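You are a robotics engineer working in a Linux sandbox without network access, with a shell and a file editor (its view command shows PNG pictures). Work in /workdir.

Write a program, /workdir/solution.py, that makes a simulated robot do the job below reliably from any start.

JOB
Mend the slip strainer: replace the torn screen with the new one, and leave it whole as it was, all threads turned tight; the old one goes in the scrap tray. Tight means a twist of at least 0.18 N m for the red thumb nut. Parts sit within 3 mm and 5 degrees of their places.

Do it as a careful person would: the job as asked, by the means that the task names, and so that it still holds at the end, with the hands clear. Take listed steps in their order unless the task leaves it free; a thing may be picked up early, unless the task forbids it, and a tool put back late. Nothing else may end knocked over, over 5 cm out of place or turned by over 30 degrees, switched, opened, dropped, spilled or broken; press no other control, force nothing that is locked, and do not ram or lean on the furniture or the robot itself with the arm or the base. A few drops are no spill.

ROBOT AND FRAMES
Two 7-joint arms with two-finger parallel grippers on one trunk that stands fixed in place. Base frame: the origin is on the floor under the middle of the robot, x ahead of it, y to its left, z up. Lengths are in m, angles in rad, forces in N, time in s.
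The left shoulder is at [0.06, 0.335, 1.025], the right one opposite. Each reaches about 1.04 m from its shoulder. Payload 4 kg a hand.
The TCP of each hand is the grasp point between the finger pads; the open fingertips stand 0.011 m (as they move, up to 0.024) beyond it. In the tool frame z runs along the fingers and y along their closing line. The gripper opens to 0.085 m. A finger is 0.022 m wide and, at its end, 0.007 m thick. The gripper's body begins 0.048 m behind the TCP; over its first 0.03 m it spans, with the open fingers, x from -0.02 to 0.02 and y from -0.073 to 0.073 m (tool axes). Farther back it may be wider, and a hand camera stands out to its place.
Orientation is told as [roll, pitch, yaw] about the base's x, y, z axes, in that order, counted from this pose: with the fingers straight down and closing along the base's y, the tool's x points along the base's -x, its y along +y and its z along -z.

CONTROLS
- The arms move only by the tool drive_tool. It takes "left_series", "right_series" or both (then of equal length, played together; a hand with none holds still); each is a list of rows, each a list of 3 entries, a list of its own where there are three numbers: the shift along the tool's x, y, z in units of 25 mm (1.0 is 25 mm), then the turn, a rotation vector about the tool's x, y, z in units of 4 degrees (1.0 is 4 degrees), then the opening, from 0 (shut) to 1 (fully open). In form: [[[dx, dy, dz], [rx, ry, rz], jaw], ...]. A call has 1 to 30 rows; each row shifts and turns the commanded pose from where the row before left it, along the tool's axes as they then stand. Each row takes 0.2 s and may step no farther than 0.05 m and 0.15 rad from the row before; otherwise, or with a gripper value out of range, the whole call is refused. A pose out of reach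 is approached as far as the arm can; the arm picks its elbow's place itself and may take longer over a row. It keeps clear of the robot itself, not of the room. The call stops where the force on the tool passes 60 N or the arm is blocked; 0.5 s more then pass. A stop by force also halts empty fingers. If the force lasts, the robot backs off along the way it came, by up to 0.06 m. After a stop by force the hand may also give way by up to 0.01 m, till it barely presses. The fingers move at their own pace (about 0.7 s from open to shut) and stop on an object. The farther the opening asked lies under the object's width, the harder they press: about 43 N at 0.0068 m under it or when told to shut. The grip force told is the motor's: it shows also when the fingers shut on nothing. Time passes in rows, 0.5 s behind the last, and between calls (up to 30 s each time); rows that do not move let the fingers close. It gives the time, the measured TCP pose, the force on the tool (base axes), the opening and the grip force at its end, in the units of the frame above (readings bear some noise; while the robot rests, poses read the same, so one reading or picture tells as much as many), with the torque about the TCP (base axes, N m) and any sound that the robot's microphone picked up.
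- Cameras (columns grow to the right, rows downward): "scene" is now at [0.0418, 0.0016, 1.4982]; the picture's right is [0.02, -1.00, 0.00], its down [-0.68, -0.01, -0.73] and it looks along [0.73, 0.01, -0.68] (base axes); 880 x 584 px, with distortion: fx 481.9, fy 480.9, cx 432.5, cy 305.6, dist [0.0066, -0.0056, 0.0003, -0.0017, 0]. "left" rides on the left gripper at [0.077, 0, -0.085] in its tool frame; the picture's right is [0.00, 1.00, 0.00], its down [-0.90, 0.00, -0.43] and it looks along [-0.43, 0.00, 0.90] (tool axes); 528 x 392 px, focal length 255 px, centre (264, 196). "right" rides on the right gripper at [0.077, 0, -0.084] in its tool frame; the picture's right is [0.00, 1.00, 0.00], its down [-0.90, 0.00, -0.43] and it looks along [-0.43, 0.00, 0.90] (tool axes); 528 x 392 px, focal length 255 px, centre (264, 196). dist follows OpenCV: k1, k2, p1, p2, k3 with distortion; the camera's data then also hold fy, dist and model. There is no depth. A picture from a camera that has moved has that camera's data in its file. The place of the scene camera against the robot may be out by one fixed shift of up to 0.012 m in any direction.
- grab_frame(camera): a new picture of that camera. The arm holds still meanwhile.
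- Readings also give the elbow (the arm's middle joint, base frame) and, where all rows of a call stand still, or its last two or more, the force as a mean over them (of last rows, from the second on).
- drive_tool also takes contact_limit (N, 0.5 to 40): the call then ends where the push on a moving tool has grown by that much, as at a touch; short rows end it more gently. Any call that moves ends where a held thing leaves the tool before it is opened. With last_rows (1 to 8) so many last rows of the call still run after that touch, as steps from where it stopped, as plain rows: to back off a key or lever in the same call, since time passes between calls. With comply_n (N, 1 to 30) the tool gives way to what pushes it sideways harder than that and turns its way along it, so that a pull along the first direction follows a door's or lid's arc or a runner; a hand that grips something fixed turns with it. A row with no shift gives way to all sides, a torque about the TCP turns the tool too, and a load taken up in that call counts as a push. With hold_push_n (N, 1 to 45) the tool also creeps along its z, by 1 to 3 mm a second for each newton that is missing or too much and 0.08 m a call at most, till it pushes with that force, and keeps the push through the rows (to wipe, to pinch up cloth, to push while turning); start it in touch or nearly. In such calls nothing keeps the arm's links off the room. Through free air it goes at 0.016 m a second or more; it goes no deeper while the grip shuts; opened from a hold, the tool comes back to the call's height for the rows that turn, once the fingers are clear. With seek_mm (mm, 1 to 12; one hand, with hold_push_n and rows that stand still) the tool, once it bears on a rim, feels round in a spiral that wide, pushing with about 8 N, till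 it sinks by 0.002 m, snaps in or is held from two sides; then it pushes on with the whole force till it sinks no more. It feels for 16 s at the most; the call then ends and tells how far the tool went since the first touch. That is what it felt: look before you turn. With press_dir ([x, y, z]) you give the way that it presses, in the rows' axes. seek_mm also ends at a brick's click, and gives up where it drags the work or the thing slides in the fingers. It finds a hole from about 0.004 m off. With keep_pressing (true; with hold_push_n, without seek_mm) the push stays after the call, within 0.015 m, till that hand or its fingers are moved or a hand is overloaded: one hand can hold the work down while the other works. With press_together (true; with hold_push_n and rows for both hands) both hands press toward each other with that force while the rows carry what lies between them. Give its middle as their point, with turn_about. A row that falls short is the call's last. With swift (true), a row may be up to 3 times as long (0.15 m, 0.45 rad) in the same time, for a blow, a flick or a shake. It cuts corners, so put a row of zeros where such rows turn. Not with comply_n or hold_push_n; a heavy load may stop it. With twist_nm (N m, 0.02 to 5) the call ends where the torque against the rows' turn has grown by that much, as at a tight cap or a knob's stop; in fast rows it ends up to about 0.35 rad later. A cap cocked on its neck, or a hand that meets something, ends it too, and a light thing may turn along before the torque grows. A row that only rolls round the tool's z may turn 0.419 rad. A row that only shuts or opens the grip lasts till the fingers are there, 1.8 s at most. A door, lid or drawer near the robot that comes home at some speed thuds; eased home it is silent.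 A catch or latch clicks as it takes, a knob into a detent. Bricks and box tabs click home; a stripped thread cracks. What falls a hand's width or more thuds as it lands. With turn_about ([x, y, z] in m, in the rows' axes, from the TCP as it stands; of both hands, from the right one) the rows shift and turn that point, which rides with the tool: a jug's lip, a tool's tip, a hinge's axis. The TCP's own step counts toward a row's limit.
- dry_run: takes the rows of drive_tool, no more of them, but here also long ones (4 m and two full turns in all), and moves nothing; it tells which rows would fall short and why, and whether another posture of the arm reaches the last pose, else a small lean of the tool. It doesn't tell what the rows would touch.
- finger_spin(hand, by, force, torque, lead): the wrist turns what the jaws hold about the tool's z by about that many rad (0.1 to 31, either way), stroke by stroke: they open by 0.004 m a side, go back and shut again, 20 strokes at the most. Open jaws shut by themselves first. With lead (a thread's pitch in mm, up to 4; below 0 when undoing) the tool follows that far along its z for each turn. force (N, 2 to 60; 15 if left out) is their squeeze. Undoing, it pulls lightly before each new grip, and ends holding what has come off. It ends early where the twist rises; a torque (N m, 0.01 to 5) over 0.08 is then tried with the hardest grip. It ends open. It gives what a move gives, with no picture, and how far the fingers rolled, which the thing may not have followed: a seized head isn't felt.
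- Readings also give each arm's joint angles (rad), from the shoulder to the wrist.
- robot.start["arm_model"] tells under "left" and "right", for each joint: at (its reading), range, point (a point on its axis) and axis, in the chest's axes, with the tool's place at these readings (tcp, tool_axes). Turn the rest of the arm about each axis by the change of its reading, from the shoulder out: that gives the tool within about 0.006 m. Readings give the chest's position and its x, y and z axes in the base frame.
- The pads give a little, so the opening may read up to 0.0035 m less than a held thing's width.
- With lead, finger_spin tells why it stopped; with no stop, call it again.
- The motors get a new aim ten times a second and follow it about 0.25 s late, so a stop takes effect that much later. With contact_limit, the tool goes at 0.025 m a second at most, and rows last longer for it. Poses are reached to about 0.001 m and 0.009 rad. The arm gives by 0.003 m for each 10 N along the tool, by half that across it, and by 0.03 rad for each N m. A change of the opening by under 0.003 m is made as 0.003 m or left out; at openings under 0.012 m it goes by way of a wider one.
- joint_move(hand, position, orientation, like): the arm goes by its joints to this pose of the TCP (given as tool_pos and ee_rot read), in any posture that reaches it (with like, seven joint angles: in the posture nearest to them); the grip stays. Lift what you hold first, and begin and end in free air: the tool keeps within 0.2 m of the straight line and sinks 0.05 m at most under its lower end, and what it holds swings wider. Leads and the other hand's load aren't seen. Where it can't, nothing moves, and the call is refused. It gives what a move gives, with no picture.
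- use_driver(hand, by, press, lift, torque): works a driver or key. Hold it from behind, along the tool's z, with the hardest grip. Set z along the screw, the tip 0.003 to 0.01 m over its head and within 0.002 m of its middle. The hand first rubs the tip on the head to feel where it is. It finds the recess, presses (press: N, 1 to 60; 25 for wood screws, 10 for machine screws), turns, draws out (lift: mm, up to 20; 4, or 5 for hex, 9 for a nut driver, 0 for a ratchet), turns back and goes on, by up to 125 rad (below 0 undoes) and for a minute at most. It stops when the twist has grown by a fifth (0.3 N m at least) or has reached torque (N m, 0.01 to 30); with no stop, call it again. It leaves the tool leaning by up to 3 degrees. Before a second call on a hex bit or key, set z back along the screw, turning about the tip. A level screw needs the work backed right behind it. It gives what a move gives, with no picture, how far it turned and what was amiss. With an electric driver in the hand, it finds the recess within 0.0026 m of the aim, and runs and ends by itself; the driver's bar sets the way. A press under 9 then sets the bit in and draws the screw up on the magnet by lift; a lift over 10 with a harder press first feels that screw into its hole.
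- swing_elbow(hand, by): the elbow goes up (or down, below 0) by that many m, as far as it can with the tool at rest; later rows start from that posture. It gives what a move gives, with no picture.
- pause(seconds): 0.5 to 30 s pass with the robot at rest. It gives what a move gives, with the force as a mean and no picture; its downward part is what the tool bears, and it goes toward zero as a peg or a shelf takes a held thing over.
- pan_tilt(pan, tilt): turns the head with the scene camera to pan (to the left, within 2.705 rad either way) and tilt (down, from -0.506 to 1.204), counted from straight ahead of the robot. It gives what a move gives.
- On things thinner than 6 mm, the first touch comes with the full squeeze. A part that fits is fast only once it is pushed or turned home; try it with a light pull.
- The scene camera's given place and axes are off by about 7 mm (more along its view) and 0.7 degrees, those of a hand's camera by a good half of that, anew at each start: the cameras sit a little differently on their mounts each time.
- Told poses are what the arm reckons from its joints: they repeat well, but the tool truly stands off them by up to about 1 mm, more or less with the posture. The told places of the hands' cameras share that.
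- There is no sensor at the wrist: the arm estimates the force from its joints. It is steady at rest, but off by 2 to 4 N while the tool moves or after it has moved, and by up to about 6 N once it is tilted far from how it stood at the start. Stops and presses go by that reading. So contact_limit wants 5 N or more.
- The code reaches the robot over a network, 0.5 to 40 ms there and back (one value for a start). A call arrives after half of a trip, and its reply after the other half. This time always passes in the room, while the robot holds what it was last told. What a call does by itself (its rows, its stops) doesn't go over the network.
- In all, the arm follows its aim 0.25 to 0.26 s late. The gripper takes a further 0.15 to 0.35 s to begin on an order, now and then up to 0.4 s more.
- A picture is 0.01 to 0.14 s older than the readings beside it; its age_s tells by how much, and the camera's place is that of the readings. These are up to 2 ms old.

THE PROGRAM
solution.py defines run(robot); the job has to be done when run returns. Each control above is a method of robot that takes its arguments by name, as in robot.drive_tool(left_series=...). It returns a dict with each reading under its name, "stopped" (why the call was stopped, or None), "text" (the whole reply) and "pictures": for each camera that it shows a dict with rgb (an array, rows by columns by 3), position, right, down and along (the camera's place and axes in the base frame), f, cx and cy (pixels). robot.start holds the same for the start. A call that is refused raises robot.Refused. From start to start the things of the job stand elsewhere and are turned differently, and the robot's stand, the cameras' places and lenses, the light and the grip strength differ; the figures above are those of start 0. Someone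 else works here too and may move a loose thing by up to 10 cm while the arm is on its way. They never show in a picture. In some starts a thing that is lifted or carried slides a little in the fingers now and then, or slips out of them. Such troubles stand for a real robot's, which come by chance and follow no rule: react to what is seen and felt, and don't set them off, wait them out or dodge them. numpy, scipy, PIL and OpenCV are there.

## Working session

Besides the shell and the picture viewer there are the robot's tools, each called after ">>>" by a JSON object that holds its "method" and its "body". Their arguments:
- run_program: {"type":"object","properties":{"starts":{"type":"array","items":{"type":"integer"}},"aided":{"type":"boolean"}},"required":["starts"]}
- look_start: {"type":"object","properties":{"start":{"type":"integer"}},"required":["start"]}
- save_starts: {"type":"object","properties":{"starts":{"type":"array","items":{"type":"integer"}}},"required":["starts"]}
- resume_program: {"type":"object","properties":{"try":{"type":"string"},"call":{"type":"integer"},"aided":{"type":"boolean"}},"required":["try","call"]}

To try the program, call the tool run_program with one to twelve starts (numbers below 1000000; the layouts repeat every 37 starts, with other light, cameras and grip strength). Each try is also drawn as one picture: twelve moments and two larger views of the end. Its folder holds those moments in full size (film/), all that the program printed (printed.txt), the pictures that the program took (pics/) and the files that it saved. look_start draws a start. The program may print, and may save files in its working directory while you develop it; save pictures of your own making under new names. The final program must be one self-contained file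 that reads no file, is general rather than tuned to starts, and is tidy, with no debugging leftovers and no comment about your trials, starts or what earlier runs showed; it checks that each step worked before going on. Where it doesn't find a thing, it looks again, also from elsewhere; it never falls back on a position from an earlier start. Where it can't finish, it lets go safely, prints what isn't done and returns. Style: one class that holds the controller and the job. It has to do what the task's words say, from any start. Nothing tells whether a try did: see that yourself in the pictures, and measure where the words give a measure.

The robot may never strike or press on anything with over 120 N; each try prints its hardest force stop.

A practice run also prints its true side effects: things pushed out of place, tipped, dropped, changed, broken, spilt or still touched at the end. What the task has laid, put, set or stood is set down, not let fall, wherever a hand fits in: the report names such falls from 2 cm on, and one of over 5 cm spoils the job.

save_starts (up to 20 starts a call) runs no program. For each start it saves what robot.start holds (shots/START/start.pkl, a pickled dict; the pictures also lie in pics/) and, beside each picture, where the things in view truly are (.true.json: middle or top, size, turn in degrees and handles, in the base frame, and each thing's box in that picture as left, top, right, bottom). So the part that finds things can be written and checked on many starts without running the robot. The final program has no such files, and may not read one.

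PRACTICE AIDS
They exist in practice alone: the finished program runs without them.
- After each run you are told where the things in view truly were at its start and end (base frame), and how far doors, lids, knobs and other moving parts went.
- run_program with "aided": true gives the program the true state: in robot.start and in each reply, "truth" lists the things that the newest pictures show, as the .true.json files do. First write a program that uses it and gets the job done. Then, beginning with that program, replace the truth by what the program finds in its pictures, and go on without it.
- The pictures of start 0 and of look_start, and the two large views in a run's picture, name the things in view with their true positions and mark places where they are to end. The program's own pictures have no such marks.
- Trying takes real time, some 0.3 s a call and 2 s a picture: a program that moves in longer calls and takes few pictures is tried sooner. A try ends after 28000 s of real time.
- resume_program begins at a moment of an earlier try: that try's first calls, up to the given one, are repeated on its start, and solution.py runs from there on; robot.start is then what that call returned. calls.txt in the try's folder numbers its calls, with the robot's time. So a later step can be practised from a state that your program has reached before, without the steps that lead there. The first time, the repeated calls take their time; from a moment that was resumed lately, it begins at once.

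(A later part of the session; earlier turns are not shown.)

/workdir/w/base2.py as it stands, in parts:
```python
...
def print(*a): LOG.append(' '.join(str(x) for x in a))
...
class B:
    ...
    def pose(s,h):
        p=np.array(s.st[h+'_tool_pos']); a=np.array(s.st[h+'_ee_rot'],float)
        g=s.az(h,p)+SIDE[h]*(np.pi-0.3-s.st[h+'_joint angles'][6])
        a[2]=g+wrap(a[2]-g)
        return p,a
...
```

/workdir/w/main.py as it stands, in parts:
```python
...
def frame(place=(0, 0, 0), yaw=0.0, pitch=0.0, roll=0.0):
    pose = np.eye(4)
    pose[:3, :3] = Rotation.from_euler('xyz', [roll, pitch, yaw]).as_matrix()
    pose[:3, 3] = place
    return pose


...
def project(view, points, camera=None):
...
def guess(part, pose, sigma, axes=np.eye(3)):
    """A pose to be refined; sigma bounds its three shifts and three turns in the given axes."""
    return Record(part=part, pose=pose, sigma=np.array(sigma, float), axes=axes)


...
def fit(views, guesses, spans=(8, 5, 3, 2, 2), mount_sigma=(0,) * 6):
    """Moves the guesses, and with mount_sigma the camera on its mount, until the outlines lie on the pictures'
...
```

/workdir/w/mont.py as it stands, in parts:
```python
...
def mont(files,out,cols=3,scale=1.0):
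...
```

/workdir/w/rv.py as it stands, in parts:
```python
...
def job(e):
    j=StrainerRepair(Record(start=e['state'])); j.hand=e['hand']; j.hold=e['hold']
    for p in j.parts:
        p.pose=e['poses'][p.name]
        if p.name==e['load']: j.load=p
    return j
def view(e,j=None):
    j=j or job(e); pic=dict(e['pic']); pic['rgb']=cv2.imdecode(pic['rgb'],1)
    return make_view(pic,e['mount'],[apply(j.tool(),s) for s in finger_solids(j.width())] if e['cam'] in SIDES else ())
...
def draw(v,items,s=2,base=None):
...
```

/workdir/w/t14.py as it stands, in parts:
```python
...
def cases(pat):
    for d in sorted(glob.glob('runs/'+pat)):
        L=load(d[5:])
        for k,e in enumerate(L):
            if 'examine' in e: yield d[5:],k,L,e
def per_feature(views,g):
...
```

```bash
cd /workdir && sed -n 900,1450p w/main.py
```

```text
            self.track_stand([view])
        if not self.track(part, view):
            raise InterruptedError(f'the {part.name} is not where it was set down')
        return destination

    def hand_over(self, part):
        """Rights a part that is held the wrong way up: the other hand takes it by its top, above the table."""
        giver, side = self.hand, SIDES[self.hand]
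        taker = next(hand for hand in SIDES if hand != giver)
        meeting = np.array([self.stand.pose[0, 3].clip(0.6, 0.66), -0.03 * side, FREE_AIR])
        self.travel(hand_pose(meeting, middle_yaw(giver, meeting)))
        self.watch_load()
        first = np.linalg.inv(self.hold)
        grasp = second_grasp(part, first)[1]
        slant = np.arccos(np.clip(first[:3, 2] @ grasp[:3, 2], -1, 1)) / 2
        inward = [[0, k * np.sin(slant), -np.cos(slant)] for k in (-side, side)]
        shown = frame(meeting)
        shown[:3, :3] = Rotation.align_vectors(inward + [UP], [first[:3, 2], grasp[:3, 2], first[:3, 0]],
                                               [1, 1, 0.05])[0].as_matrix()
        self.swing(shown @ first)
        self.watch_load()
        goal, taken = part.pose @ grasp, False
        self.hand, self.load = taker, None
        try:
            self.grip(part.opening)
            self.swing(backed(goal, 0.12, part.pose[:3, 2]))
            self.move(backed(goal, part.hover, part.pose[:3, 2]), pace=0.015, exact=True)
            self.lower(goal)
            self.grip(0.0)
            taken = self.grips(part)
        except InterruptedError as trouble:
            print(f'The hand-over failed: {trouble}.')
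        keeper, self.hand = (taker, giver) if taken else (giver, taker)
        self.grip(part.opening)
        self.move(self.tool() @ frame(-0.1 * UP), pace=0.01)
        self.swing(waiting_pose(self.hand))
        self.hand, self.load = keeper, part
        self.hold = np.linalg.inv(self.tool()) @ part.pose
        self.swing(hand_pose(meeting, middle_yaw(keeper, meeting)))
        self.watch_load()

    def set_down(self, part, destination, goal):
        """Lowers the held part onto the goal. False, with the part lifted again, if it doesn't get there."""
        base = {'seat': self.stand, 'tray': self.tray, 'table': Record(pose=np.eye(4))}[destination]
        relative = np.linalg.inv(base.pose) @ goal
        entry = part.entry if destination == 'seat' else 0.012

        def aim(height):
            return shifted(base.pose @ relative, height * UP) @ np.linalg.inv(self.hold)

        self.travel(aim(max(entry, 0.025)))
        views = []
        for _ in range(4):
            before = aim(entry)
            views.append(self.watch_load())
            if destination == 'seat':
                self.track_stand(views)
            elif destination == 'tray':
                self.track(self.tray, views[-1])
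            if distance(before, aim(entry)) > 0.02 or turn(before, aim(entry)) > 0.15:
                return False
            if distance(self.tool(), aim(entry)) < (0.001 if destination == 'seat' else 0.004):
                break
            self.move(at_height(aim(entry), max(self.tool()[2, 3], aim(entry)[2, 3])), pace=0.01)
            self.lower(aim(entry), strict=False)
        self.move(aim(entry), exact=True)
        self.move(aim(-0.008), pace=0.0015, contact_limit=6)
        self.watch_load()
        for felt_for in (False, True):
            if (self.tool() @ self.hold)[2, 3] < goal[2, 3] + (0.0028 if destination == 'seat' else 0.01):
                return True
            if destination == 'seat' and not felt_for:
                self.drive([self.rest()] * 3, hold_push_n=8, seek_mm=3, press_dir=(-self.tool()[2, :3]).tolist())
                self.watch_load()
        self.move(shifted(self.tool(), entry * UP), pace=0.006)
        self.watch_load()
        return False

    # Planning

    def seat(self, part):
        """Where the part is let go on the stand; a nut then still has its thread to run down."""
        return shifted(self.stand.pose @ part.seat, NUT_LEAD_IN * UP * (part in self.nuts))

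    def goals(self, part, destination):
        """The poses in which the part may be set down, each with a cost."""
        if destination == 'table':
            return self.free_spots(part)
        if part is self.bridge:
            return [(0.0, self.seat(part)), (6.0, self.seat(part) @ frame(yaw=np.pi))]
        middle = self.seat(part) if destination == 'seat' else shifted(self.tray.pose, (TRAY_FLOOR + part.foot) * UP)
        return [(0.0, middle @ frame(yaw=angle)) for angle in np.arange(24) * np.pi / 12]

    def free_spots(self, part):
        """Bare places on the table with room around them, a short clear way from the part and from its seat,
        well inside the table's edge and out of the later steps' way."""
        taken = [(other, other.pose) for other in self.parts if other is not part]
        if part in self.nuts and self.torn in self.mounted and (later := self.plan(self.bridge, 'table')):
            taken.append((self.bridge, later.goal))
        free = self.bare_table().astype(np.uint8)
        inside = cv2.distanceTransform(footprint(CELLS[free > 0]), cv2.DIST_L2, 5) * CELL
        for other, pose in taken:
            free[widened(footprint(apply(pose, np.vstack(other.solids))), 0.005) > 0] = 0
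        room = cv2.distanceTransform(free, cv2.DIST_L2, 5) * CELL
        places = CELLS[::2, ::2][room[::2, ::2] > 0.015]
        home, size = self.seat(part)[:3, 3], np.abs(body_points(part)[:, :2]).max()
        hands = [self.nearer_hand(home)] if part in self.nuts else SIDES
        reach = np.min([np.linalg.norm(places - shoulder(hand)[:2], axis=1) for hand in hands], axis=0)
        base = 30 * np.maximum(reach - 0.66, 0) + 300 * np.maximum(0.13 + size / 4 - inside[cell_of(places)], 0) ** 2
        pitfalls = widened(self.strangers(), 0.02 + size / 2) | footprint(apply(self.stand.pose, circle(0.06, 0)))
        for end in (home[:2], part.pose[:2, 3]):
            way = end + np.linspace(0, 1, 12)[:, None, None] * (places - end)
            base += 8 * np.linalg.norm(places - end, axis=1) + 4 * pitfalls[cell_of(way)].mean(axis=0)
        if part is not self.new and self.new not in self.mounted:
            base += 30 * np.maximum(0.15 - np.linalg.norm(places - self.new.pose[:2, 3], axis=1), 0)
        spots = []
        for yaw in np.arange(24) * np.pi / 12:
            edge = apply(frame(yaw=yaw), body_points(part))[:, :2]
            gap = room[cell_of(places[:, None] + edge)].min(axis=1)
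            cost = base + 80 * np.maximum(0.05 - gap, 0) + 1500 * np.maximum(0.018 - gap, 0)
            for _ in range(min(20, len(places))):
                best = np.argmin(cost)
                spots.append((cost[best], frame([*places[best], TABLE + part.foot], yaw)))
                cost[np.linalg.norm(places - places[best], axis=1) < 0.04] = np.inf
        return sorted(spots, key=lambda spot: spot[0])

    def ways_to_take(self, part):
        """The cost, hand and grasp of each way to take the part as it lies, cheapest first.
        Those that were tried in vain cost more."""
        terrain, points = self.terrain(part), gripper_points(part.opening)
        ways = []
        for cost, grasp in grasps(part, part.pose[2, :3]):
            tool = part.pose @ grasp
            cost += sum(4 for earlier in self.tried if distance(tool, earlier) < 0.01 and turn(tool, earlier) < 0.2)
            ways += [(cost + self.strain(hand, tool, part.lift, terrain, points) + 0.5 * (hand != self.hand), hand, grasp)
                     for hand in SIDES]
        return sorted((way for way in ways if way[0] < HOPELESS), key=lambda way: way[0])

    def plan(self, part, destination):
        """The cheapest hand, grasp and goal for taking the part from where it lies to the destination, or None."""
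        goals, terrain, points = self.goals(part, destination), self.terrain(part), gripper_points(part.opening)
        best, least = None, HOPELESS
        for cost, hand, grasp in self.ways_to_take(part):
            for extra, goal in goals if lean(grasp @ FINGERS_DOWN) < STEEPEST_HAND else ():
                if cost + extra < least:
                    total = cost + extra + self.strain(hand, goal @ grasp, part.lift, terrain, points)
                    if total < least:
                        best, least = Record(hand=hand, grasp=grasp, goal=goal, destination=destination), total
        return best

    def plan_handover(self, part):
        """The cheapest hand and grasp that leave the part's top free for the other hand, or None."""
        ways = [(cost + second_grasp(part, grasp)[0], Record(hand=hand, grasp=grasp, destination='table'))
                for cost, hand, grasp in self.ways_to_take(part)[:12]]
        return min(ways, key=lambda way: way[0], default=(0, None))[1]

    def nearer_hand(self, place, loyalty=0.0):
        """The hand whose shoulder is nearer to the place; the working hand keeps the job if within loyalty."""
        return min(SIDES, key=lambda hand: np.linalg.norm(place - shoulder(hand)) - loyalty * (hand == self.hand))

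    def choose_goal(self, part, destination):
        """The best pose in which to set the part down as it is held now, or None."""
        terrain, points, grasp = self.terrain(part), gripper_points(part.opening), np.linalg.inv(self.hold)
        cost, goal = min(((extra + self.strain(self.hand, goal @ grasp, part.lift, terrain, points)
                           + 1.2 * turn(goal, part.pose), goal) for extra, goal in self.goals(part, destination)),
                         key=lambda choice: choice[0], default=(HOPELESS, None))
        return goal if cost < HOPELESS else None

    @staticmethod
    def strain(hand, tool, lift, terrain, points):
        """What speaks against a hand pose: reach, wrist travel, lean and nearness to other things."""
        offset = wrist_offset(hand, tool)
        stretch = max(np.linalg.norm(offset), np.linalg.norm(offset + lift * UP))
        wind = abs(wrap(heading(tool @ FINGERS_DOWN) - middle_yaw(hand, tool[:3, 3])))
        tilt = lean(tool @ FINGERS_DOWN)
        if stretch > FULL_REACH or wind > 2.5 or tilt > STEEPEST_HAND or not 0.25 < wrist_bend(hand, tool) < 1.95:
            return HOPELESS
        placed = apply(tool, points)
        if placed[:, 2].min() < TABLE - 0.003:
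            return HOPELESS
        close, near = (np.clip(layer[cell_of(placed)] - placed[:, 2], 0, 0.03) for layer in terrain)
        return (100 * max(stretch - EASY_REACH, 0) + 0.3 * wind ** 2 + 3 * tilt ** 2 + 2 * tilt
                + min(1000 * close.max(), 8) + min(12 * close.sum(), 12) + 60 * near.max())

    # The map of the table

    def chart(self, view):
        """Enters what a view shows of bare table, and how high things can be where it shows none."""
        table = cv2.medianBlur(view.maps['table'], 5) * view.clear
        table = cv2.erode(table, np.ones((3, 3), np.uint8))
        for height in np.arange(0, TALLEST_STRANGER, 0.01):
            free = sample(table, project(view, np.dstack([CELLS, np.full(CELLS.shape[:2], TABLE + height)]))) > 0.5
            self.ceiling[free] = np.minimum(self.ceiling[free], height)

    def bare_table(self):
        """The one connected area that was seen to be table."""
        bare = (self.ceiling == 0).astype(np.uint8)
        for operation in (cv2.MORPH_CLOSE, cv2.MORPH_OPEN):
            bare = cv2.morphologyEx(bare, operation, np.ones((3, 3), np.uint8))
        patches = cv2.connectedComponents(bare, connectivity=4)[1]
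        return patches == 1 + np.argmax(np.bincount(patches.ravel(), minlength=2)[1:])

    def strangers(self):
        """Where things stand on the table that are no part of the job."""
        bare = self.bare_table()
        strange = cv2.erode(footprint(CELLS[bare]), np.ones((5, 5), np.uint8)) & (self.ceiling > 0) & ~bare
        return cv2.morphologyEx(strange, cv2.MORPH_OPEN, np.ones((2, 2), np.uint8))

    def terrain(self, without):
        """The height of everything but one part over each cell, with a narrow and with a wide margin."""
        if not self.bare_table().any():
            return [np.full(self.ceiling.shape, TABLE + 0.16)] * 2
        heights = TABLE + self.strangers() * np.maximum(self.ceiling, LOWEST_STRANGER)
        for part in self.parts:
            if part is not without and part.pose is not None:
                for corners in (apply(part.pose, solid) for solid in part.solids):
                    heights = np.maximum(heights, footprint(corners) * np.float32(corners[:, 2].max()))
        return widened(heights, 0.005), widened(heights, 0.02)

    # Seeing

    def look(self, camera=None):
        camera = camera or self.hand
        picture = self.call('grab_frame', camera=camera)['pictures'][camera]
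        fingers = [apply(self.tool(), solid) for solid in finger_solids(self.width())] if camera in SIDES else ()
        return make_view(picture, self.mounts[camera], fingers)

    def calibrate(self, hand, strainer):
        """Views the strainer from several sides and solves for its pose and the hand camera's mount together."""
        self.use(hand)
        views = []
        for wind, height, pitch in ((1.5, 0.22, 0.0), (-0.3, 0.25, 0.35), (-1.2, 0.21, 0.0), (-2.4, 0.22, -0.25)):
            place = self.stand.pose[:3, 3] + height * UP
            self.move(within_reach(hand, hand_pose(place, middle_yaw(hand, place) + SIDES[hand] * wind, pitch), 0.715),
                      unwind=True)
            views.append(self.look())
        sightings = [found for view in views if (found := self.search([view], strainer, self.stand.pose, (0.14, 0.14)))]
        if not sightings:
            raise RuntimeError(f'the {hand} hand does not see the strainer')
        whole = guess(strainer, max(sightings, key=lambda found: found.merit).pose, [0.02, 0.02, 0, 0, 0, 0.1])
        self.mounts[hand] = fit(views, [whole], (16, 12, 8, 6, 4), MOUNT_SIGMA[hand])
        pieces = [guess(part, whole.pose @ (np.eye(4) if part is self.stand else part.seat), [0.002, 0.002, 0, 0, 0, 0.02])
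                  for part in (self.stand, self.torn, self.bridge)]
        self.mounts[hand] = self.mounts[hand] @ fit(views, pieces, (5, 4, 3, 2, 2), MOUNT_SIGMA[hand])
        if not (pieces[0].good and pieces[1].good):
            raise RuntimeError(f'the views of the {hand} hand do not agree')
        self.move_stand(pieces[0].pose)
        return views

    def align(self, overview):
        """Corrects the scene camera so that it sees the strainer where the hands saw it."""
        strainer = assembly(self.stand, self.mounted)
        found = self.search([overview], strainer, self.stand.pose, (0.06, 0.06))
        if found:
            before = overview.pose
            overview.pose = shifted(before, (self.stand.pose - found.pose)[:3, 3])
            fit([overview], [guess(strainer, self.stand.pose, [0] * 6)], (3, 2, 2), MOUNT_SIGMA['scene'])
            self.mounts['scene'] = np.linalg.inv(before) @ overview.pose

    def search(self, views, part, around, extent):
        """The best fit of the part, standing at the height of that pose within the extent around it, or None."""
        step = np.clip(4 * distance(views[-1].pose, around) / views[-1].focal[0], 0.003, 0.007)
        shifts = np.stack(np.meshgrid(steps(extent[0], step), steps(extent[1], step), [0.0]), -1).reshape(-1, 3)
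        yaws = steps(part.symmetry / 2, np.pi / 12 if part in self.nuts else np.pi / 36)[:-1] if part.symmetry else [0]
        poses = scan(views[-1], part, [frame(around[:3, 3], heading(around) + yaw) for yaw in yaws], shifts, step)
        poses = [pose for pose in poses if not self.is_twin(part, pose)]
        return best_fit(views, [guess(part, pose, [0.01, 0.01, 0, 0, 0, 0.15]) for pose in poses], (10, 6, 4, 3, 2, 2))

    def standing(self, part, place, yaw=0.0):
        """The part's pose when it stands upright at that place, on the table or on the tray's floor."""
        in_tray = part is not self.tray and np.abs(apply(np.linalg.inv(self.tray.pose), [*place, TABLE])).max() < 0.08
        return frame([*place, TABLE + TRAY_FLOOR * in_tray + part.foot], yaw)

    def is_twin(self, part, pose):
        return part in self.nuts and any(distance(nut.pose, pose) < 0.02 for nut in self.nuts if nut is not part)

    def move_stand(self, pose):
        """Takes over a new pose of the stand for it and for what is mounted on it."""
        for part in self.mounted:
            part.pose = pose @ (part.seat if part.pose is None else np.linalg.inv(self.stand.pose) @ part.pose)
        self.stand.pose = pose

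    def track_stand(self, views):
        """Refines the stand's pose, and seeks it further off if these views speak against it."""
        found = guess(self.stand, self.stand.pose, [0.002, 0.002, 0, 0, 0, 0.01])
        fit(views, [found], (6, 4, 3, 2, 2))
        if found.agreement < 0.85:
            other = self.search(views[-1:], self.stand, self.stand.pose, (0.13, 0.13))
            if other and other.merit > 1.3 * found.merit:
                found = other
        if found.good:
            self.move_stand(twin_nearest(found.pose, self.stand.pose, np.pi))
        return found.good

    def track(self, part, view):
        """Finds the part in a view, at or near where it was. Returns whether it is there."""
        if part is self.stand or part in self.mounted:
            seen = self.track_stand([view])
            if part is self.stand:
                return seen
        level = self.standing(part, part.pose[:2, 3], heading(part.pose))
        if distance(part.pose, level) < 0.004 and lean(part.pose) < 0.1:
            rivals = [best_fit([view], [guess(part, level, [0.005, 0.005, 0, 0, 0, 0.1])], (8, 5, 3, 2, 2)),
                      self.search([view], part, level, (0.13, 0.13))]
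        else:
            poses = [part.pose]
            if part.seat is not None and distance(part.pose, self.seat(part)) < 0.05:
                poses.append(twin_nearest(self.seat(part), part.pose, 0.0 if part in self.nuts else part.symmetry))
            sigma = [0.003, 0.003, 0.003, 0.03, 0.03, 0.1]
            rivals = [best_fit([view], [guess(part, pose, sigma) for pose in poses], (8, 5, 3, 2, 2))]
        found = max((rival for rival in rivals if rival), key=lambda rival: rival.merit, default=None)
        if found:
            self.note(part, twin_nearest(found.pose, part.pose, part.symmetry))
        return found is not None

    def note(self, part, pose):
        """Takes over a part's measured pose. What was measured very near the table lies on it."""
        gap = apply(pose, np.vstack(part.solids))[:, 2].min() - TABLE
        part.pose = shifted(pose, -gap * UP * (gap < 0.003))
        if part in self.mounted and distance(part.pose, self.seat(part)) > 0.02:
            self.mounted.remove(part)
            part.tight = False

    def view_of(self, place, gap, wind=0.0, pitch=0.35):
        """The nearer hand's view of a place from that gap, the hand turned by wind from its outward pose."""
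        self.use(self.nearer_hand(place, 0.08))
        aimed = hand_pose(place, azimuth(self.hand, place) + np.pi + wind, pitch)
        self.travel(within_reach(self.hand, aimed @ frame([0.33 * gap - 0.077, 0, 0.085 - 0.94 * gap]), 0.715),
                    FULL_OPENING)
        return self.look()

    def look_at(self, part):
        """Tracks a part in a hand's view from above. Returns whether it is there."""
        return self.track(part, self.view_of(part.pose[:3, 3], 0.25))

    def examine(self, part, place, gap, extent):
        """Views a place from three sides and fits the part within the extent around it, whichever way up it lies.
        Returns whether it is there."""
        views = [self.view_of(place, gap, *slant) for slant in ((1.4, -0.1), (-1.4, -0.1), (0.0, 0.35))]
        self.track_stand(views)
        found = self.recognise(views, part, place, extent)
        if found:
            self.note(part, found.pose)
        return found is not None

    def recognise(self, views, part, place, extent):
        """The best fit of a part that stands or lies within the extent around the place, or None."""
        upright = self.search(views, part, self.standing(part, place[:2]), (extent, extent))
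        poses = [pose for pose in tumble(views, part, place, extent) if not self.is_twin(part, pose)][:8] if part.marks else []
        turns = [frame(yaw=np.pi / 8), frame(roll=np.pi), frame(yaw=np.pi / 8, roll=np.pi)] if part in self.nuts else []
        if part.pose is not None and np.linalg.norm(part.pose[:3, 3] - place) < 0.01:
            poses.insert(0, part.pose)
        poses += [pose @ other for pose in poses[:3] for other in turns]
        fallen = best_fit(views, [guess(part, pose, [0.005] * 3 + [0.15] * 3) for pose in poses], (8, 6, 4, 3, 2, 2))
        return fallen if fallen and (not upright or fallen.merit > 1.15 * upright.merit) else upright

    def find(self, part):
        """Looks for a part around where it was last, then all over the table, and then at it from close by."""
        places = [(x, y) for y in (0.05, -0.2, 0.3, -0.42) for x in (0.6, 0.8)]
        if part.pose is not None:
            places = [part.pose[:2, 3]] + sorted(places, key=lambda place: np.linalg.norm(place - part.pose[:2, 3]))
        for place in places:
            if self.examine(part, np.array([*place, TABLE + 0.04]), 0.34, 0.17):
                if self.examine(part, part.pose[:3, 3], 0.18 + np.abs(body_points(part)).max(), 0.03):
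                    return
        raise RuntimeError(f'the {part.name} is nowhere to be seen')

    def watch_load(self):
        """Measures how the held part lies in the fingers now, and returns the view."""
        part, tool = self.load, self.tool()
        view = self.look()
        sigma = [0.005, 0.001, 0.005, 0.03, 0.15, 0.3 if part in self.nuts else 0.05]
        expected = tool @ self.hold
        pads = tool @ frame([0, 0, 0.012])
        swings = [pads @ frame(pitch=angle) @ np.linalg.inv(pads) @ expected for angle in steps(0.8, 0.08)]
        slides = np.stack(np.meshgrid(steps(0.015, 0.003), [0.0], steps(0.015, 0.003)), -1).reshape(-1, 3)
        poses = [expected] + scan(view, part, swings, slides @ tool[:3, :3].T, 0.002)
        found = best_fit([view], [guess(part, pose, sigma, tool[:3, :3]) for pose in poses], (14, 10, 7, 5, 3, 2, 2))
        if found:
            self.hold = np.linalg.inv(tool) @ twin_nearest(found.pose, expected, part.symmetry)
        part.pose = tool @ self.hold
        return view

    # Moving

    def call(self, control, **arguments):
        reply = getattr(self.robot, control)(**arguments)
        self.state.update(reply)
        return reply

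    def tool(self):
        roll, pitch, yaw = self.state[f'{self.hand}_ee_rot']
        return frame(self.state[f'{self.hand}_tool_pos'], yaw, pitch, roll) @ FINGERS_DOWN

    def width(self):
        return max(self.state[f'{self.hand}_grip_width'], 0.0)

    def rest(self):
        return [[0, 0, 0], [0, 0, 0], min(self.opening[self.hand] / FULL_OPENING, 1.0)]

    def use(self, hand):
        """Makes this the working hand; the other one waits out of the way."""
        if self.hand not in (None, hand):
            self.park()
        self.hand = hand

    def park(self):
        self.travel(waiting_pose(self.hand))

    def drive(self, rows, **options):
        """Plays the rows and returns why they stopped early, if they did. Notices the loss of a held part."""
        stop = None
        for first in range(0, len(rows), 30):
            stop = self.call('drive_tool', **{f'{self.hand}_series': rows[first:first + 30]}, **options)['stopped']
            if self.load and self.width() < self.load.width[0]:
                part, self.load = self.load, None
                part.pose = self.tool() @ self.hold
                raise InterruptedError(f'the {part.name} slipped out of the fingers')
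            if stop:
                break
        return stop

    def grip(self, opening):
        self.opening[self.hand] = opening
        self.drive([self.rest()] * 5)

    def path(self, start, goal, pace, unwind):
        """Poses along the straight way to the goal. With unwind, the wrist goes round the way its range allows."""
        hand = self.hand
        wound = SIDES[hand] * self.state[f'{hand}_joint angles'][6]
        first = hand_angles(start, middle_yaw(hand, start[:3, 3]) - wound)
        last = hand_angles(goal, middle_yaw(hand, goal[:3, 3]) if unwind else first[0])
        count = int(np.ceil(max(distance(start, goal) / pace, np.linalg.norm(last - first) / min(5 * pace, 0.13), 1)))
        return [within_reach(hand, hand_pose(start[:3, 3] + (goal - start)[:3, 3] * k, *(first + (last - first) * k)))
                for k in np.arange(1, count + 1) / count]

    def move(self, goal, pace=0.025, unwind=False, exact=False, **options):
        """Moves straight to the goal, by pace a row. With options it returns the stop; else it makes sure to arrive."""
        goal = within_reach(self.hand, goal)
        for attempt in range(4):
            poses = [self.tool()] + self.path(self.tool(), goal, pace, unwind and not attempt)
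            shifts = [np.linalg.inv(before) @ after for before, after in zip(poses, poses[1:])]
            rows = [[(shift[:3, 3] / 0.025).tolist(), (Rotation.from_matrix(shift[:3, :3]).as_rotvec() / np.radians(4)).tolist(),
                     self.rest()[2]] for shift in shifts]
            if options:
                return self.drive(rows, **options)
            stop = self.drive(rows + [self.rest()] * 2)
            if stop and 'left the tool' not in stop:
                raise InterruptedError(f'the {self.hand} hand was stopped on its way')
            miss, twist = distance(self.tool(), goal), turn(self.tool(), goal)
            if (miss < 0.0007 and twist < 0.006) or (miss < 0.004 and twist < 0.03 and (attempt or not exact)):
                return None
        raise InterruptedError(f'the {self.hand} hand does not reach its goal')

    def lower(self, goal, strict=True):
        """Goes down to the goal gently. At a touch it stops and, if strict, backs off and gives the attempt up."""
        start = self.tool()
        if distance(start, goal) > 0.002 and self.move(goal, pace=0.005, contact_limit=8):
            if distance(self.tool(), goal) > 0.003:
                if not strict:
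                    return
                self.move(start, pace=0.01)
                raise InterruptedError(f'the {self.hand} hand met something on its way down')
        self.move(goal, exact=True)

    def swing(self, goal):
        """Goes by the joints to a pose in free air, in a posture like the one that the arm started in."""
        angles = Rotation.from_matrix((goal @ FINGERS_DOWN)[:3, :3]).as_euler('xyz')
        try:
            self.call('joint_move', hand=self.hand, position=goal[:3, 3].tolist(), orientation=angles.tolist(),
                      like=[*self.robot.start[f'{self.hand}_joint angles'][:6], 0.0])
        except self.robot.Refused as refusal:
            raise InterruptedError(f'the {self.hand} arm cannot swing there') from refusal
        self.move(goal)

    def travel(self, goal, opening=None):
        """Goes to the goal, or as near above it as is safe, in level legs that clear everything. A load is kept low."""
        heights, gripper = self.terrain(self.load)[1], gripper_points(max(opening or 0, self.width()))

        def safe_height(pose):
            placed = apply(pose, np.vstack([gripper, apply(self.hold, body_points(self.load))]) if self.load else gripper)
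            return pose[2, 3] + (heights[cell_of(placed)] - placed[:, 2]).max() + 0.015

        def climb(pose, level):
            if self.load and level < self.tool()[2, 3] - 0.01:
                self.watch_load()
            level = max(level, safe_height(pose))
            if abs(level - self.tool()[2, 3]) > 0.003:
                self.move(at_height(pose, level), pace=0.015)

        way = [self.tool()] + self.path(self.tool(), goal, 0.02, True)
        needs = np.array([safe_height(pose) for pose in way])
        needs[[0, -1]] = np.maximum(needs[[0, -1]], [way[0][2, 3], goal[2, 3]])
        crest, cuts = np.flatnonzero(needs > needs.max() - 0.06), [0, len(way) - 1]
        if self.load:
            for k, end in ((max(crest[0] - 1, 0), way[0]), (min(crest[-1] + 1, cuts[1]), goal)):
                cuts += [k] if np.linalg.norm((way[k] - end)[:2, 3]) > 0.05 else []
        for first, last in pairwise(sorted(cuts)):
            climb(self.tool(), needs[first:last + 1].max())
            self.opening[self.hand] = opening or self.opening[self.hand]
            self.move(at_height(way[last], self.tool()[2, 3]), unwind=True)
        climb(goal, goal[2, 3])


def run(robot):
    StrainerRepair(robot).run()
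```

```bash
cd /workdir && cat w/t14.py && cat w/rv.py && cat w/hook.py && cat w/exp2.py && cat w/drops.py && cat w/build.sh && cat w/ed.py && ls runs | tail -40
```

```text
import glob,time
from rv import *
def cases(pat):
    for d in sorted(glob.glob('runs/'+pat)):
        L=load(d[5:])
        for k,e in enumerate(L):
            if 'examine' in e: yield d[5:],k,L,e
def per_feature(views,g):
    out=[]
    for line in g.part.features:
        f=t=0
        for v in views:
            p,n=outline(v,g.pose,line)
            if len(p):
                o,w=find_edges(v,project(v,apply(g.pose,p)),n,line.colour,2); f+=(w*(abs(o)<1.3)).sum(); t+=len(p)
        out.append('%.2f'%(f/t) if t else '-')
    return ' '.join(out)
def truth_of(es,part,pose):
    name={'first thumb nut':'red thumb','second thumb nut':'red thumb'}.get(part.name,part.name)
    off={'brush bridge':-0.015}.get(part.name,0); mine=apply(pose,[0,0,off])
    ts=[t for e in es for t in e['truth'] or [] if t['name'].startswith(name)]
    if not ts: return None,None
    t=min(ts,key=lambda t:np.linalg.norm(np.array(t['centre'])-mine)); return np.linalg.norm(np.array(t['centre'])-mine)*1000,t['tilt']
if __name__=='__main__':
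  ims=[]; only=[int(a) for a in sys.argv[2:]]
  for n,(d,k,L,e) in enumerate(cases(sys.argv[1])):
    if only and n not in only: continue
    x=e['examine']; j=job(e); part=next(p for p in j.parts if p.name==x['part']); es=L[k-x['count']+1:k+1]; views=[view(a) for a in es]
    g=j.recognise(views,part,x['place'],x['extent'])
    if g:
        err,tilt=truth_of(es,part,g.pose)
        print(n,d,k,part.name[:6],x['extent'],'seen %.2f agr %.2f lean %.0f | err %s tilt %s |'%(g.seen,g.agreement,np.degrees(lean(g.pose)),err and round(err,1),tilt),per_feature(views,g)[:30])
    else: print(n,d,k,part.name[:6],x['extent'],'none')
    if only: ims+=[draw(v,[(part,g.pose)] if g else [],1) for v in views]
  if ims: mont(ims,'w/a.png',3)
import sys,pickle,cv2,numpy as np
sys.path.insert(0,'w')
import main as M
from main import *
from mont import mont
np.set_printoptions(suppress=True,precision=4,linewidth=200)
def load(d):
    L=pickle.load(open('runs/'+d+'/log.pkl','rb'))
    return L
def job(e):
    j=StrainerRepair(Record(start=e['state'])); j.hand=e['hand']; j.hold=e['hold']
    for p in j.parts:
        p.pose=e['poses'][p.name]
        if p.name==e['load']: j.load=p
    return j
def view(e,j=None):
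    j=j or job(e); pic=dict(e['pic']); pic['rgb']=cv2.imdecode(pic['rgb'],1)
    return make_view(pic,e['mount'],[apply(j.tool(),s) for s in finger_solids(j.width())] if e['cam'] in SIDES else ())
def tpose(e,part):
    name={'first thumb nut':'red thumb','second thumb nut':'red thumb','scrap tray':'mend scrap'}.get(part.name,part.name)
    off={'brush bridge':-0.015,'strainer stand':0.071,'scrap tray':0.004}.get(part.name,0)
    ts=[t for t in e['truth'] or [] if t['name'].startswith(name)]
    if not ts: return None
    t=min(ts,key=lambda t:np.linalg.norm(np.array(t.get('centre',t.get('top')))-part.pose[:3,3]))
    return frame(np.array(t.get('centre',t.get('top')))-off*UP,np.radians(t['yaw']))
def draw(v,items,s=2,base=None):
    im=cv2.resize(np.ascontiguousarray((v.image if base is None else base)[...,::-1]).astype(np.uint8),None,fx=s,fy=s,interpolation=cv2.INTER_CUBIC)
    for part,pose in items:
        if pose is None: continue
        for line in part.features:
            pts,nr=outline(v,pose,line)
            if not len(pts): continue
            px=project(v,apply(pose,pts)); off,w=find_edges(v,px,nr,line.colour,2); hit=w*(abs(off)<1.3); cl=sample(v.clear,px)
            for p,h,c in zip(px,hit,cl):
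                cv2.circle(im,(int((p[0]+.5)*s),int((p[1]+.5)*s)),1,(0,255,255) if h>.5 else (255,0,255) if c>.5 else (255,0,0),-1)
    return im


# ---------------------------------------------------------------- development logging
import pickle, time, traceback
_LOG = open('log.txt', 'w'); _PICS = []
np.set_printoptions(suppress=True, precision=4, linewidth=200)
_S = Record(n=0, depth=0, truth=None, job=None, cpu=0.0)


def _log(*a):
    print('  ' * _S.depth + ' '.join(str(x) for x in a), file=_LOG, flush=True)


def _p(pose):
    if pose is None:
        return 'None'
    return '[%.4f %.4f %.4f y%.0f l%.1f]' % (*pose[:3, 3], np.degrees(heading(pose)), np.degrees(lean(pose)))


def _err(part):
    if not _S.truth or part.pose is None:
        return ''
    name = {'first thumb nut': 'red thumb', 'second thumb nut': 'red thumb', 'scrap tray': 'mend scrap'}.get(part.name, part.name)
    off = {'brush bridge': -0.015, 'strainer stand': 0.071, 'scrap tray': 0.004}.get(part.name, 0)
    mine = apply(part.pose, [0, 0, off])
    ts = [t for t in _S.truth if t['name'].startswith(name)]
    if not ts:
        return 'err ?'
    t = min(ts, key=lambda t: np.linalg.norm(np.array(t.get('centre', t.get('top'))) - mine))
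    s = part.symmetry or 1e-9
    return 'ERR %s yaw %.1f tilt %s' % (np.round((mine - t.get('centre', t.get('top'))) * 1000, 1).tolist(),
                                        np.degrees((heading(part.pose) - np.radians(t['yaw']) + s / 2) % s - s / 2), t.get('tilt'))


def _call(self, control, **kw):
    _S.n += 1
    if control == 'drive_tool' and self.load and _S.fuse is not None and 'contact_limit' not in kw:
        rows = kw[self.hand + '_series']
        if _S.fuse < len(rows):
            k = _S.fuse
            jaw = (self.width() + 0.012) / FULL_OPENING
            rows = [[r[0], r[1], jaw if i >= k else r[2]] for i, r in enumerate(rows[:min(k + 5, 22)])]
            rows += [[[0, 0, 0], [0, 0, 0], jaw]] * 3 + [self.rest()] * 5
            kw[self.hand + '_series'] = rows
            _S.fuse = None
            _log('DROP', self.load.name)
        else:
            _S.fuse -= len(rows)
    try:
        r = getattr(self.robot, control)(**kw)
    except Exception as e:
        _log('#%d' % _S.n, control, 'REFUSED', e)
        raise
    self.state.update(r)
    if control == 'grab_frame':
        cam = kw['camera']
        t = r.get('truth')
        _S.truth = t['things'] if isinstance(t, dict) else t
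        pic = dict(r['pictures'][cam])
        pic['rgb'] = cv2.imencode('.jpg', pic['rgb'], [1, 93])[1]
        _PICS.append(dict(n=_S.n, cam=cam, pic=pic, truth=_S.truth, hand=self.hand, mount=self.mounts[cam].copy(), hold=self.hold,
                          load=self.load and self.load.name, poses={p.name: p.pose for p in self.parts}, after={},
                          state={k: v for k, v in self.state.items() if k.startswith(('left_', 'right_', 'time'))}))
        _log('#%d look %s (pic %d)' % (_S.n, cam, len(_PICS) - 1))
    else:
        h = self.hand
        rows = kw.get(h + '_series', ())
        opts = {k: v for k, v in kw.items() if not k.endswith('series') and k not in ('hand', 'press_dir')}
        extra = [l for l in r['text'].split('\n') if l.startswith(('heard', 'fingers rolled', 'strokes', 'note', 'went', 'row', 'fell'))]
        _log('#%d %s %s%s %s t %.0f' % (_S.n, control[:6], h[0], len(rows) or '', opts or '', r['time_s']), np.array(r[h + '_tool_pos']),
             np.round(r[h + '_ee_rot'], 2), 'F', np.round(r[h + '_ft_force'], 0), 'w %.4f' % r[h + '_grip_width'],
             'j7 %.2f' % r[h + '_joint angles'][6], r['stopped'] or '', '; '.join(extra))
    return r


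StrainerRepair.call = _call


def _wrap(name, after=None, quiet=False):
    inner = getattr(StrainerRepair, name)

    def outer(self, *a, **k):
        if not quiet:
            _log('>', name, *[x.name if hasattr(x, 'name') else x for x in a if isinstance(x, str) or hasattr(x, 'name')])
            _S.depth += 1
        t = time.process_time()
        try:
            r = inner(self, *a, **k)
        except BaseException as e:
            _log('!!', name, type(e).__name__, e)
            raise
        finally:
            _S.depth -= not quiet
        if after:
            _log('=', name, after(self, r, *a), '(%.1fs)' % (time.process_time() - t))
            if _PICS:
                _PICS[-1]['after'] = {p.name: p.pose for p in self.parts}
        return r
    setattr(StrainerRepair, name, outer)


for _n in ('advance', 'pick', 'place', 'find', 'inspect', 'withdraw', 'park', 'look_at', 'hand_over'):
    if hasattr(StrainerRepair, _n):
        _wrap(_n)
_wrap('survey', lambda s, r: ' | '.join('%s %s %s' % (p.name, _p(p.pose), _err(p)) for p in (s.stand, s.new, s.tray)))
_wrap('close_in', lambda s, r, *a: r)
_wrap('set_down', lambda s, r, *a: r)
_wrap('tighten', lambda s, r, *a: r)
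_wrap('run_down', lambda s, r, *a: r)
_wrap('straddle', lambda s, r, p, *a: '%s %s %s' % (r, _p(p.pose), _err(p)))
_wrap('calibrate', lambda s, r, h, *a: '%s %s mount %s' % (_p(s.stand.pose), _err(s.stand), s.mounts[h][:3, 3]))
_wrap('track', lambda s, r, p, *a: '%s %s %s %s' % (p.name, r, _p(p.pose), _err(p)), True)
_wrap('track_stand', lambda s, r, *a: '%s %s %s' % (r, _p(s.stand.pose), _err(s.stand)), True)
_wrap('watch_load', lambda s, r, *a: '%s %s hold %s' % (_p(s.load.pose), _err(s.load), s.hold[:3, 3]), True)
_wrap('plan', lambda s, r, p, d: '%s %s %s' % (p.name, d, r and '%s lean %.2f %s' % (r.hand, lean(r.grasp @ FINGERS_DOWN), _p(r.goal))), True)
_wrap('choose_goal', lambda s, r, p, d, *a: '%s %s' % (d, _p(r)), True)
_wrap('plan_handover', lambda s, r, p: r and '%s lean %.2f' % (r.hand, lean(r.grasp @ FINGERS_DOWN)), True)
_wrap('examine', lambda s, r, p, *a: '%s %s %s %s' % (p.name, r, _p(p.pose), _err(p)))
_inner_rec = StrainerRepair.recognise


def _rec(self, views, part, place, extent):
    _PICS[-1]['examine'] = dict(part=part.name, place=place, extent=extent, count=len(views))
    return _inner_rec(self, views, part, place, extent)


StrainerRepair.recognise = _rec
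DROPS = None
_S.fuse, _S.rng, _S.armed = None, None, False
_inner_place, _DROPPED = StrainerRepair.place, set()


def _place(self, part, destination):
    key = part.name, self.new in self.mounted
    if DROPS and key not in _DROPPED and _S.rng.random() < DROPS.get(part.name.split()[-1], 0):
        _S.fuse = int(_S.rng.integers(6, 40))
    _DROPPED.add(key)
    try:
        return _inner_place(self, part, destination)
    finally:
        _S.fuse = None


StrainerRepair.place = _place
_best_fit = best_fit


def best_fit(views, guesses, spans):
    r = _best_fit(views, guesses, spans)
    if guesses:
        b = max(guesses, key=lambda g: g.merit)
        _log('. fit', b.part.name, 'n%d seen %.2f agr %.2f' % (len(guesses), b.seen, b.agreement), '' if r else 'NONE')
    return r


def run(robot):
    job = StrainerRepair(robot)
    _S.rng = np.random.default_rng(int(robot.start['pictures']['scene']['rgb'].sum()) % 100000)
    try:
        (globals().get('experiment') or StrainerRepair.run)(job)
    except BaseException:
        _log(traceback.format_exc())
        print(traceback.format_exc()[-600:])
    finally:
        pickle.dump(_PICS, open('log.pkl', 'wb'))
        pickle.dump(dict(ceiling=job.ceiling), open('map.pkl', 'wb'))
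        print('calls', _S.n, 'time %.0f' % job.state['time_s'], 'cpu %.0f' % time.process_time())


def toss(j, part, spot, height, tilt):
    """dev: pick the part, hold it tilted over the spot and let it fall"""
    j.pick(part, 'table')
    j.move(shifted(j.tool(), 0.03 * UP), pace=0.01)
    place = np.array([*spot, TABLE + 0.3])
    wind = _S.rng.choice([-1.3, 1.3])
    goal = hand_pose(place, azimuth(j.hand, place) + np.pi + wind, tilt[0], tilt[1])
    j.travel(goal)
    low = apply(j.tool() @ j.hold, body_points(part))[:, 2].min()
    j.travel(shifted(j.tool(), (TABLE + height - low) * UP))
    part.pose = j.tool() @ j.hold
    _log('TOSS', part.name, _p(part.pose))
    j.load = None
    j.grip(0.07)


def tidy(j, part):
    for _ in range(5):
        try:
            if j.load is None:
                j.find(part)
                if j.has_arrived(part, 'table'):
                    return
            j.advance(part, 'table')
            if j.has_arrived(part, 'table'):
                return
        except InterruptedError as e:
            print('again', e)
    raise RuntimeError('not tidied')


def open_spot(j, part):
    free = j.bare_table().astype(np.uint8)
    for o in j.parts:
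        if o is not part:
            free[footprint(apply(o.pose, np.vstack(o.solids))) > 0] = 0
    room = cv2.distanceTransform(free, cv2.DIST_L2, 5) * CELL
    inside = cv2.distanceTransform(footprint(CELLS[j.bare_table()]), cv2.DIST_L2, 5) * CELL
    ok = np.min([np.linalg.norm(CELLS - shoulder(h)[:2], axis=2) for h in SIDES], axis=0) < 0.68
    score = (room + 0.3 * np.minimum(inside, 0.2)) * ok
    return CELLS.reshape(-1, 2)[score.argmax()]


def experiment(j):
    j.survey()
    j.advance(j.nuts[0], 'table')
    nut = j.nuts[0]
    for k in range(7):
        toss(j, nut, open_spot(j, nut), _S.rng.uniform(0.05, 0.09), (_S.rng.uniform(0.7, 1.1), 0))
        tidy(j, nut)
    j.withdraw()
DROPS = {'nut': 1.0, 'bridge': 1.0, 'screen': 1.0}
#!/bin/bash
cd /workdir
if [ "$1" = final ]; then cp w/main.py solution.py; else cat w/main.py w/hook.py > solution.py; [ -n "$1" ] && cat "$1" >> solution.py; fi
python3 -c "import solution" && rm -f log.txt && echo built
def edit(*pairs,f='/workdir/w/main.py'):
    s=open(f).read()
    for a,b in zip(pairs[::2],pairs[1::2]):
        assert s.count(a)==1,(s.count(a),a)
        s=s.replace(a,b)
    open(f,'w').write(s)
def between(a,b,new,f='/workdir/w/main.py'):
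    s=open(f).read(); assert s.count(a)==1,(s.count(a),a)
    i=s.index(a); j=s.index(b,i+len(a)); open(f,'w').write(s[:i]+new+s[j:])
006_start21
006_start26
006_start3
006_start30
006_start31
006_start32
006_start34
006_start7
007_start0
007_start111
007_start148
007_start185
007_start222
007_start259
007_start37
007_start74
008_start0
008_start1
008_start148
008_start26
008_start3
008_start74
009_start1001
009_start1003
009_start1004
009_start1005
009_start1006
009_start1007
009_start1008
009_start1009
009_start1010
009_start1011
009_start1012
009_start1013
010_start30
011_start1005
011_start1010
011_start1012
012_start1007
012_start1009
```

```bash
cd /workdir && python3 w/t14.py '012_*' && grep -n "examine\|TOSS\|fit " runs/012_start1009/log.txt | sed -n 1,80p
```

```text
0 012_start1007 25 first  0.17 seen 0.90 agr 1.00 lean 40 | err 1.0 tilt 40 | 0.99 0.83 0.82 - -
1 012_start1007 28 first  0.03 seen 0.90 agr 1.00 lean 42 | err 1.5 tilt 40 | 0.95 0.82 0.95 - -
2 012_start1007 33 first  0.17 none
3 012_start1007 36 first  0.17 none
4 012_start1007 39 first  0.17 seen 0.75 agr 0.99 lean 92 | err 1.4 tilt 90 | 0.79 0.95 0.54 0.87 0.50
5 012_start1007 42 first  0.03 seen 0.76 agr 0.99 lean 91 | err 0.4 tilt 90 | 0.82 1.00 0.21 0.83 0.42
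6 012_start1009 25 first  0.17 none
7 012_start1009 28 first  0.17 none
8 012_start1009 31 first  0.03 seen 0.89 agr 1.00 lean 0 | err 5.9 tilt 180 | 0.89 0.99 0.55 - -
10:  . fit strainer n4 seen 0.72 agr 0.97 
22:    . fit strainer n4 seen 0.42 agr 0.92 
23:    . fit strainer n4 seen 0.49 agr 0.95 
24:    . fit strainer n4 seen 0.42 agr 0.94 
25:    . fit strainer n4 seen 0.36 agr 0.87 
39:    . fit strainer n4 seen 0.58 agr 0.97 
40:    . fit strainer n4 seen 0.58 agr 0.97 
41:    . fit strainer n4 seen 0.54 agr 0.98 
42:    . fit strainer n4 seen 0.68 agr 0.96 
44:  . fit strainer n4 seen 0.72 agr 0.97 
45:  . fit scrap tray n4 seen 0.84 agr 0.99 
46:  . fit new screen n4 seen 0.80 agr 0.99 
57:    . fit first thumb nut n6 seen 0.96 agr 0.99 
65:    . fit first thumb nut n6 seen 0.88 agr 0.99 
76:    . fit first thumb nut n6 seen 0.84 agr 0.99 
88:    . fit first thumb nut n6 seen 0.82 agr 0.99 
98:    . fit first thumb nut n5 seen 0.69 agr 0.99 
105:      . fit first thumb nut n5 seen 0.54 agr 0.99 
109:      . fit first thumb nut n5 seen 0.60 agr 0.99 
116:      . fit first thumb nut n5 seen 0.65 agr 0.99 
121:      . fit first thumb nut n5 seen 0.60 agr 0.99 
127:    . fit first thumb nut n1 seen 0.77 agr 0.99 
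128:    . fit first thumb nut n4 seen 0.78 agr 0.99 
137:    . fit first thumb nut n1 seen 0.88 agr 0.99 
138:    . fit first thumb nut n4 seen 0.88 agr 0.99 
143:    . fit first thumb nut n1 seen 0.83 agr 0.99 
144:    . fit first thumb nut n4 seen 0.83 agr 0.99 
152:    . fit first thumb nut n1 seen 0.85 agr 0.99 
153:    . fit first thumb nut n4 seen 0.85 agr 0.99 
165:. fit first thumb nut n5 seen 0.40 agr 0.97 
168:TOSS first thumb nut [0.6685 -0.0869 0.8815 y72 l58.5]
171:  > examine first thumb nut
180:    . fit first thumb nut n4 seen 0.21 agr 0.88 NONE
181:    . fit first thumb nut n17 seen 0.39 agr 0.83 NONE
182:  = examine first thumb nut False [0.6685 -0.0869 0.8815 y72 l58.5] ERR [61.5, -83.9, 5.5] yaw 14.3 tilt 0 (1.8s)
183:  > examine first thumb nut
195:    . fit first thumb nut n4 seen 0.57 agr 0.98 
196:    . fit first thumb nut n17 seen 0.41 agr 0.81 NONE
197:  = examine first thumb nut True [0.6563 -0.1029 0.7520 y1 l0.0] ERR [-2.7, 1.1, 4.0] yaw -7.0 tilt 180 (1.9s)
198:  > examine first thumb nut
211:    . fit first thumb nut n4 seen 0.52 agr 0.99 
212:    . fit first thumb nut n18 seen 0.89 agr 1.00 
213:  = examine first thumb nut True [0.6585 -0.1028 0.7481 y8 l0.2] ERR [-0.5, 1.2, 0.1] yaw 0.0 tilt 180 (2.4s)
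221:    . fit first thumb nut n1 seen 0.55 agr 0.99 
222:    . fit first thumb nut n4 seen 0.30 agr 0.70 NONE
226:    . fit first thumb nut n1 seen 0.41 agr 0.99 
227:    . fit first thumb nut n4 seen 0.41 agr 0.99 
235:    . fit first thumb nut n1 seen 0.36 agr 0.87 NONE
236:    . fit first thumb nut n4 seen 0.37 agr 0.90 NONE
```

```bash
cd /workdir && cat > w/t15.py <<'EOF'
from t14 import *
ims=[]
for n,(d,k,L,e) in enumerate(cases('012_*')):
    if n not in (7,8): continue
    x=e['examine']; j=job(e); part=next(p for p in j.parts if p.name==x['part']); es=L[k-x['count']+1:k+1]; views=[view(a) for a in es]
    ts=[t for a in es for t in a['truth'] if t['name'].startswith('red thumb') and t['tilt']>100]
    t=ts[0]; print(t)
    best=None
    for yaw in np.arange(3)*np.pi/12:
        g=guess(part,frame(t['centre'],yaw,roll=np.pi),[0.003]*3+[0.1]*3); fit(views,[g],(4,3,2,2))
        print(n,yaw,g.seen,g.agreement,g.pose[:3,3],per_feature(views,g))
        if best is None or g.merit>best.merit: best=g
    for v in views:
        c=project(v,best.pose[:3,3][None])[0].astype(int); s=5; r=32
        a=draw(v,[(part,best.pose)],s); b=draw(v,[],s); y=draw(v,[],s,base=np.dstack([v.maps['yellow'],v.maps['wood'],v.maps['red']])*255)
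        sl=(slice((c[1]-r)*s,(c[1]+r)*s),slice((c[0]-r)*s,(c[0]+r)*s))
        ims+=[a[sl],b[sl],y[sl]]
mont(ims,'w/a.png',6)
EOF
python3 w/t15.py
```

```text
{'name': 'red thumb nut', 'centre': [0.659, -0.104, 0.748], 'size': [0.028, 0.028, 0.016], 'yaw': 98.0, 'tilt': 180, 'foot_top_z': [0.74, 0.756]}
7 0.0 0.81957644 0.9942498 [ 0.6585 -0.1032  0.7478] 0.89 - - 0.69 0.82
7 0.2617993877991494 0.8299957 0.9943187 [ 0.6584 -0.1032  0.7479] 0.89 - - 0.68 0.88
7 0.5235987755982988 0.82856554 0.9943126 [ 0.6586 -0.1032  0.7478] 0.90 - - 0.69 0.83
{'name': 'red thumb nut', 'centre': [0.659, -0.104, 0.748], 'size': [0.028, 0.028, 0.016], 'yaw': 98.0, 'tilt': 180, 'foot_top_z': [0.74, 0.756]}
8 0.0 0.77365094 0.9961678 [ 0.6585 -0.1028  0.7478] 0.88 - - 0.82 0.27
8 0.2617993877991494 0.787715 0.99623597 [ 0.6585 -0.1028  0.7478] 0.89 - - 0.83 0.31
8 0.5235987755982988 0.71814024 0.9958728 [ 0.6583 -0.1029  0.748 ] 0.76 - - 0.83 0.31
```

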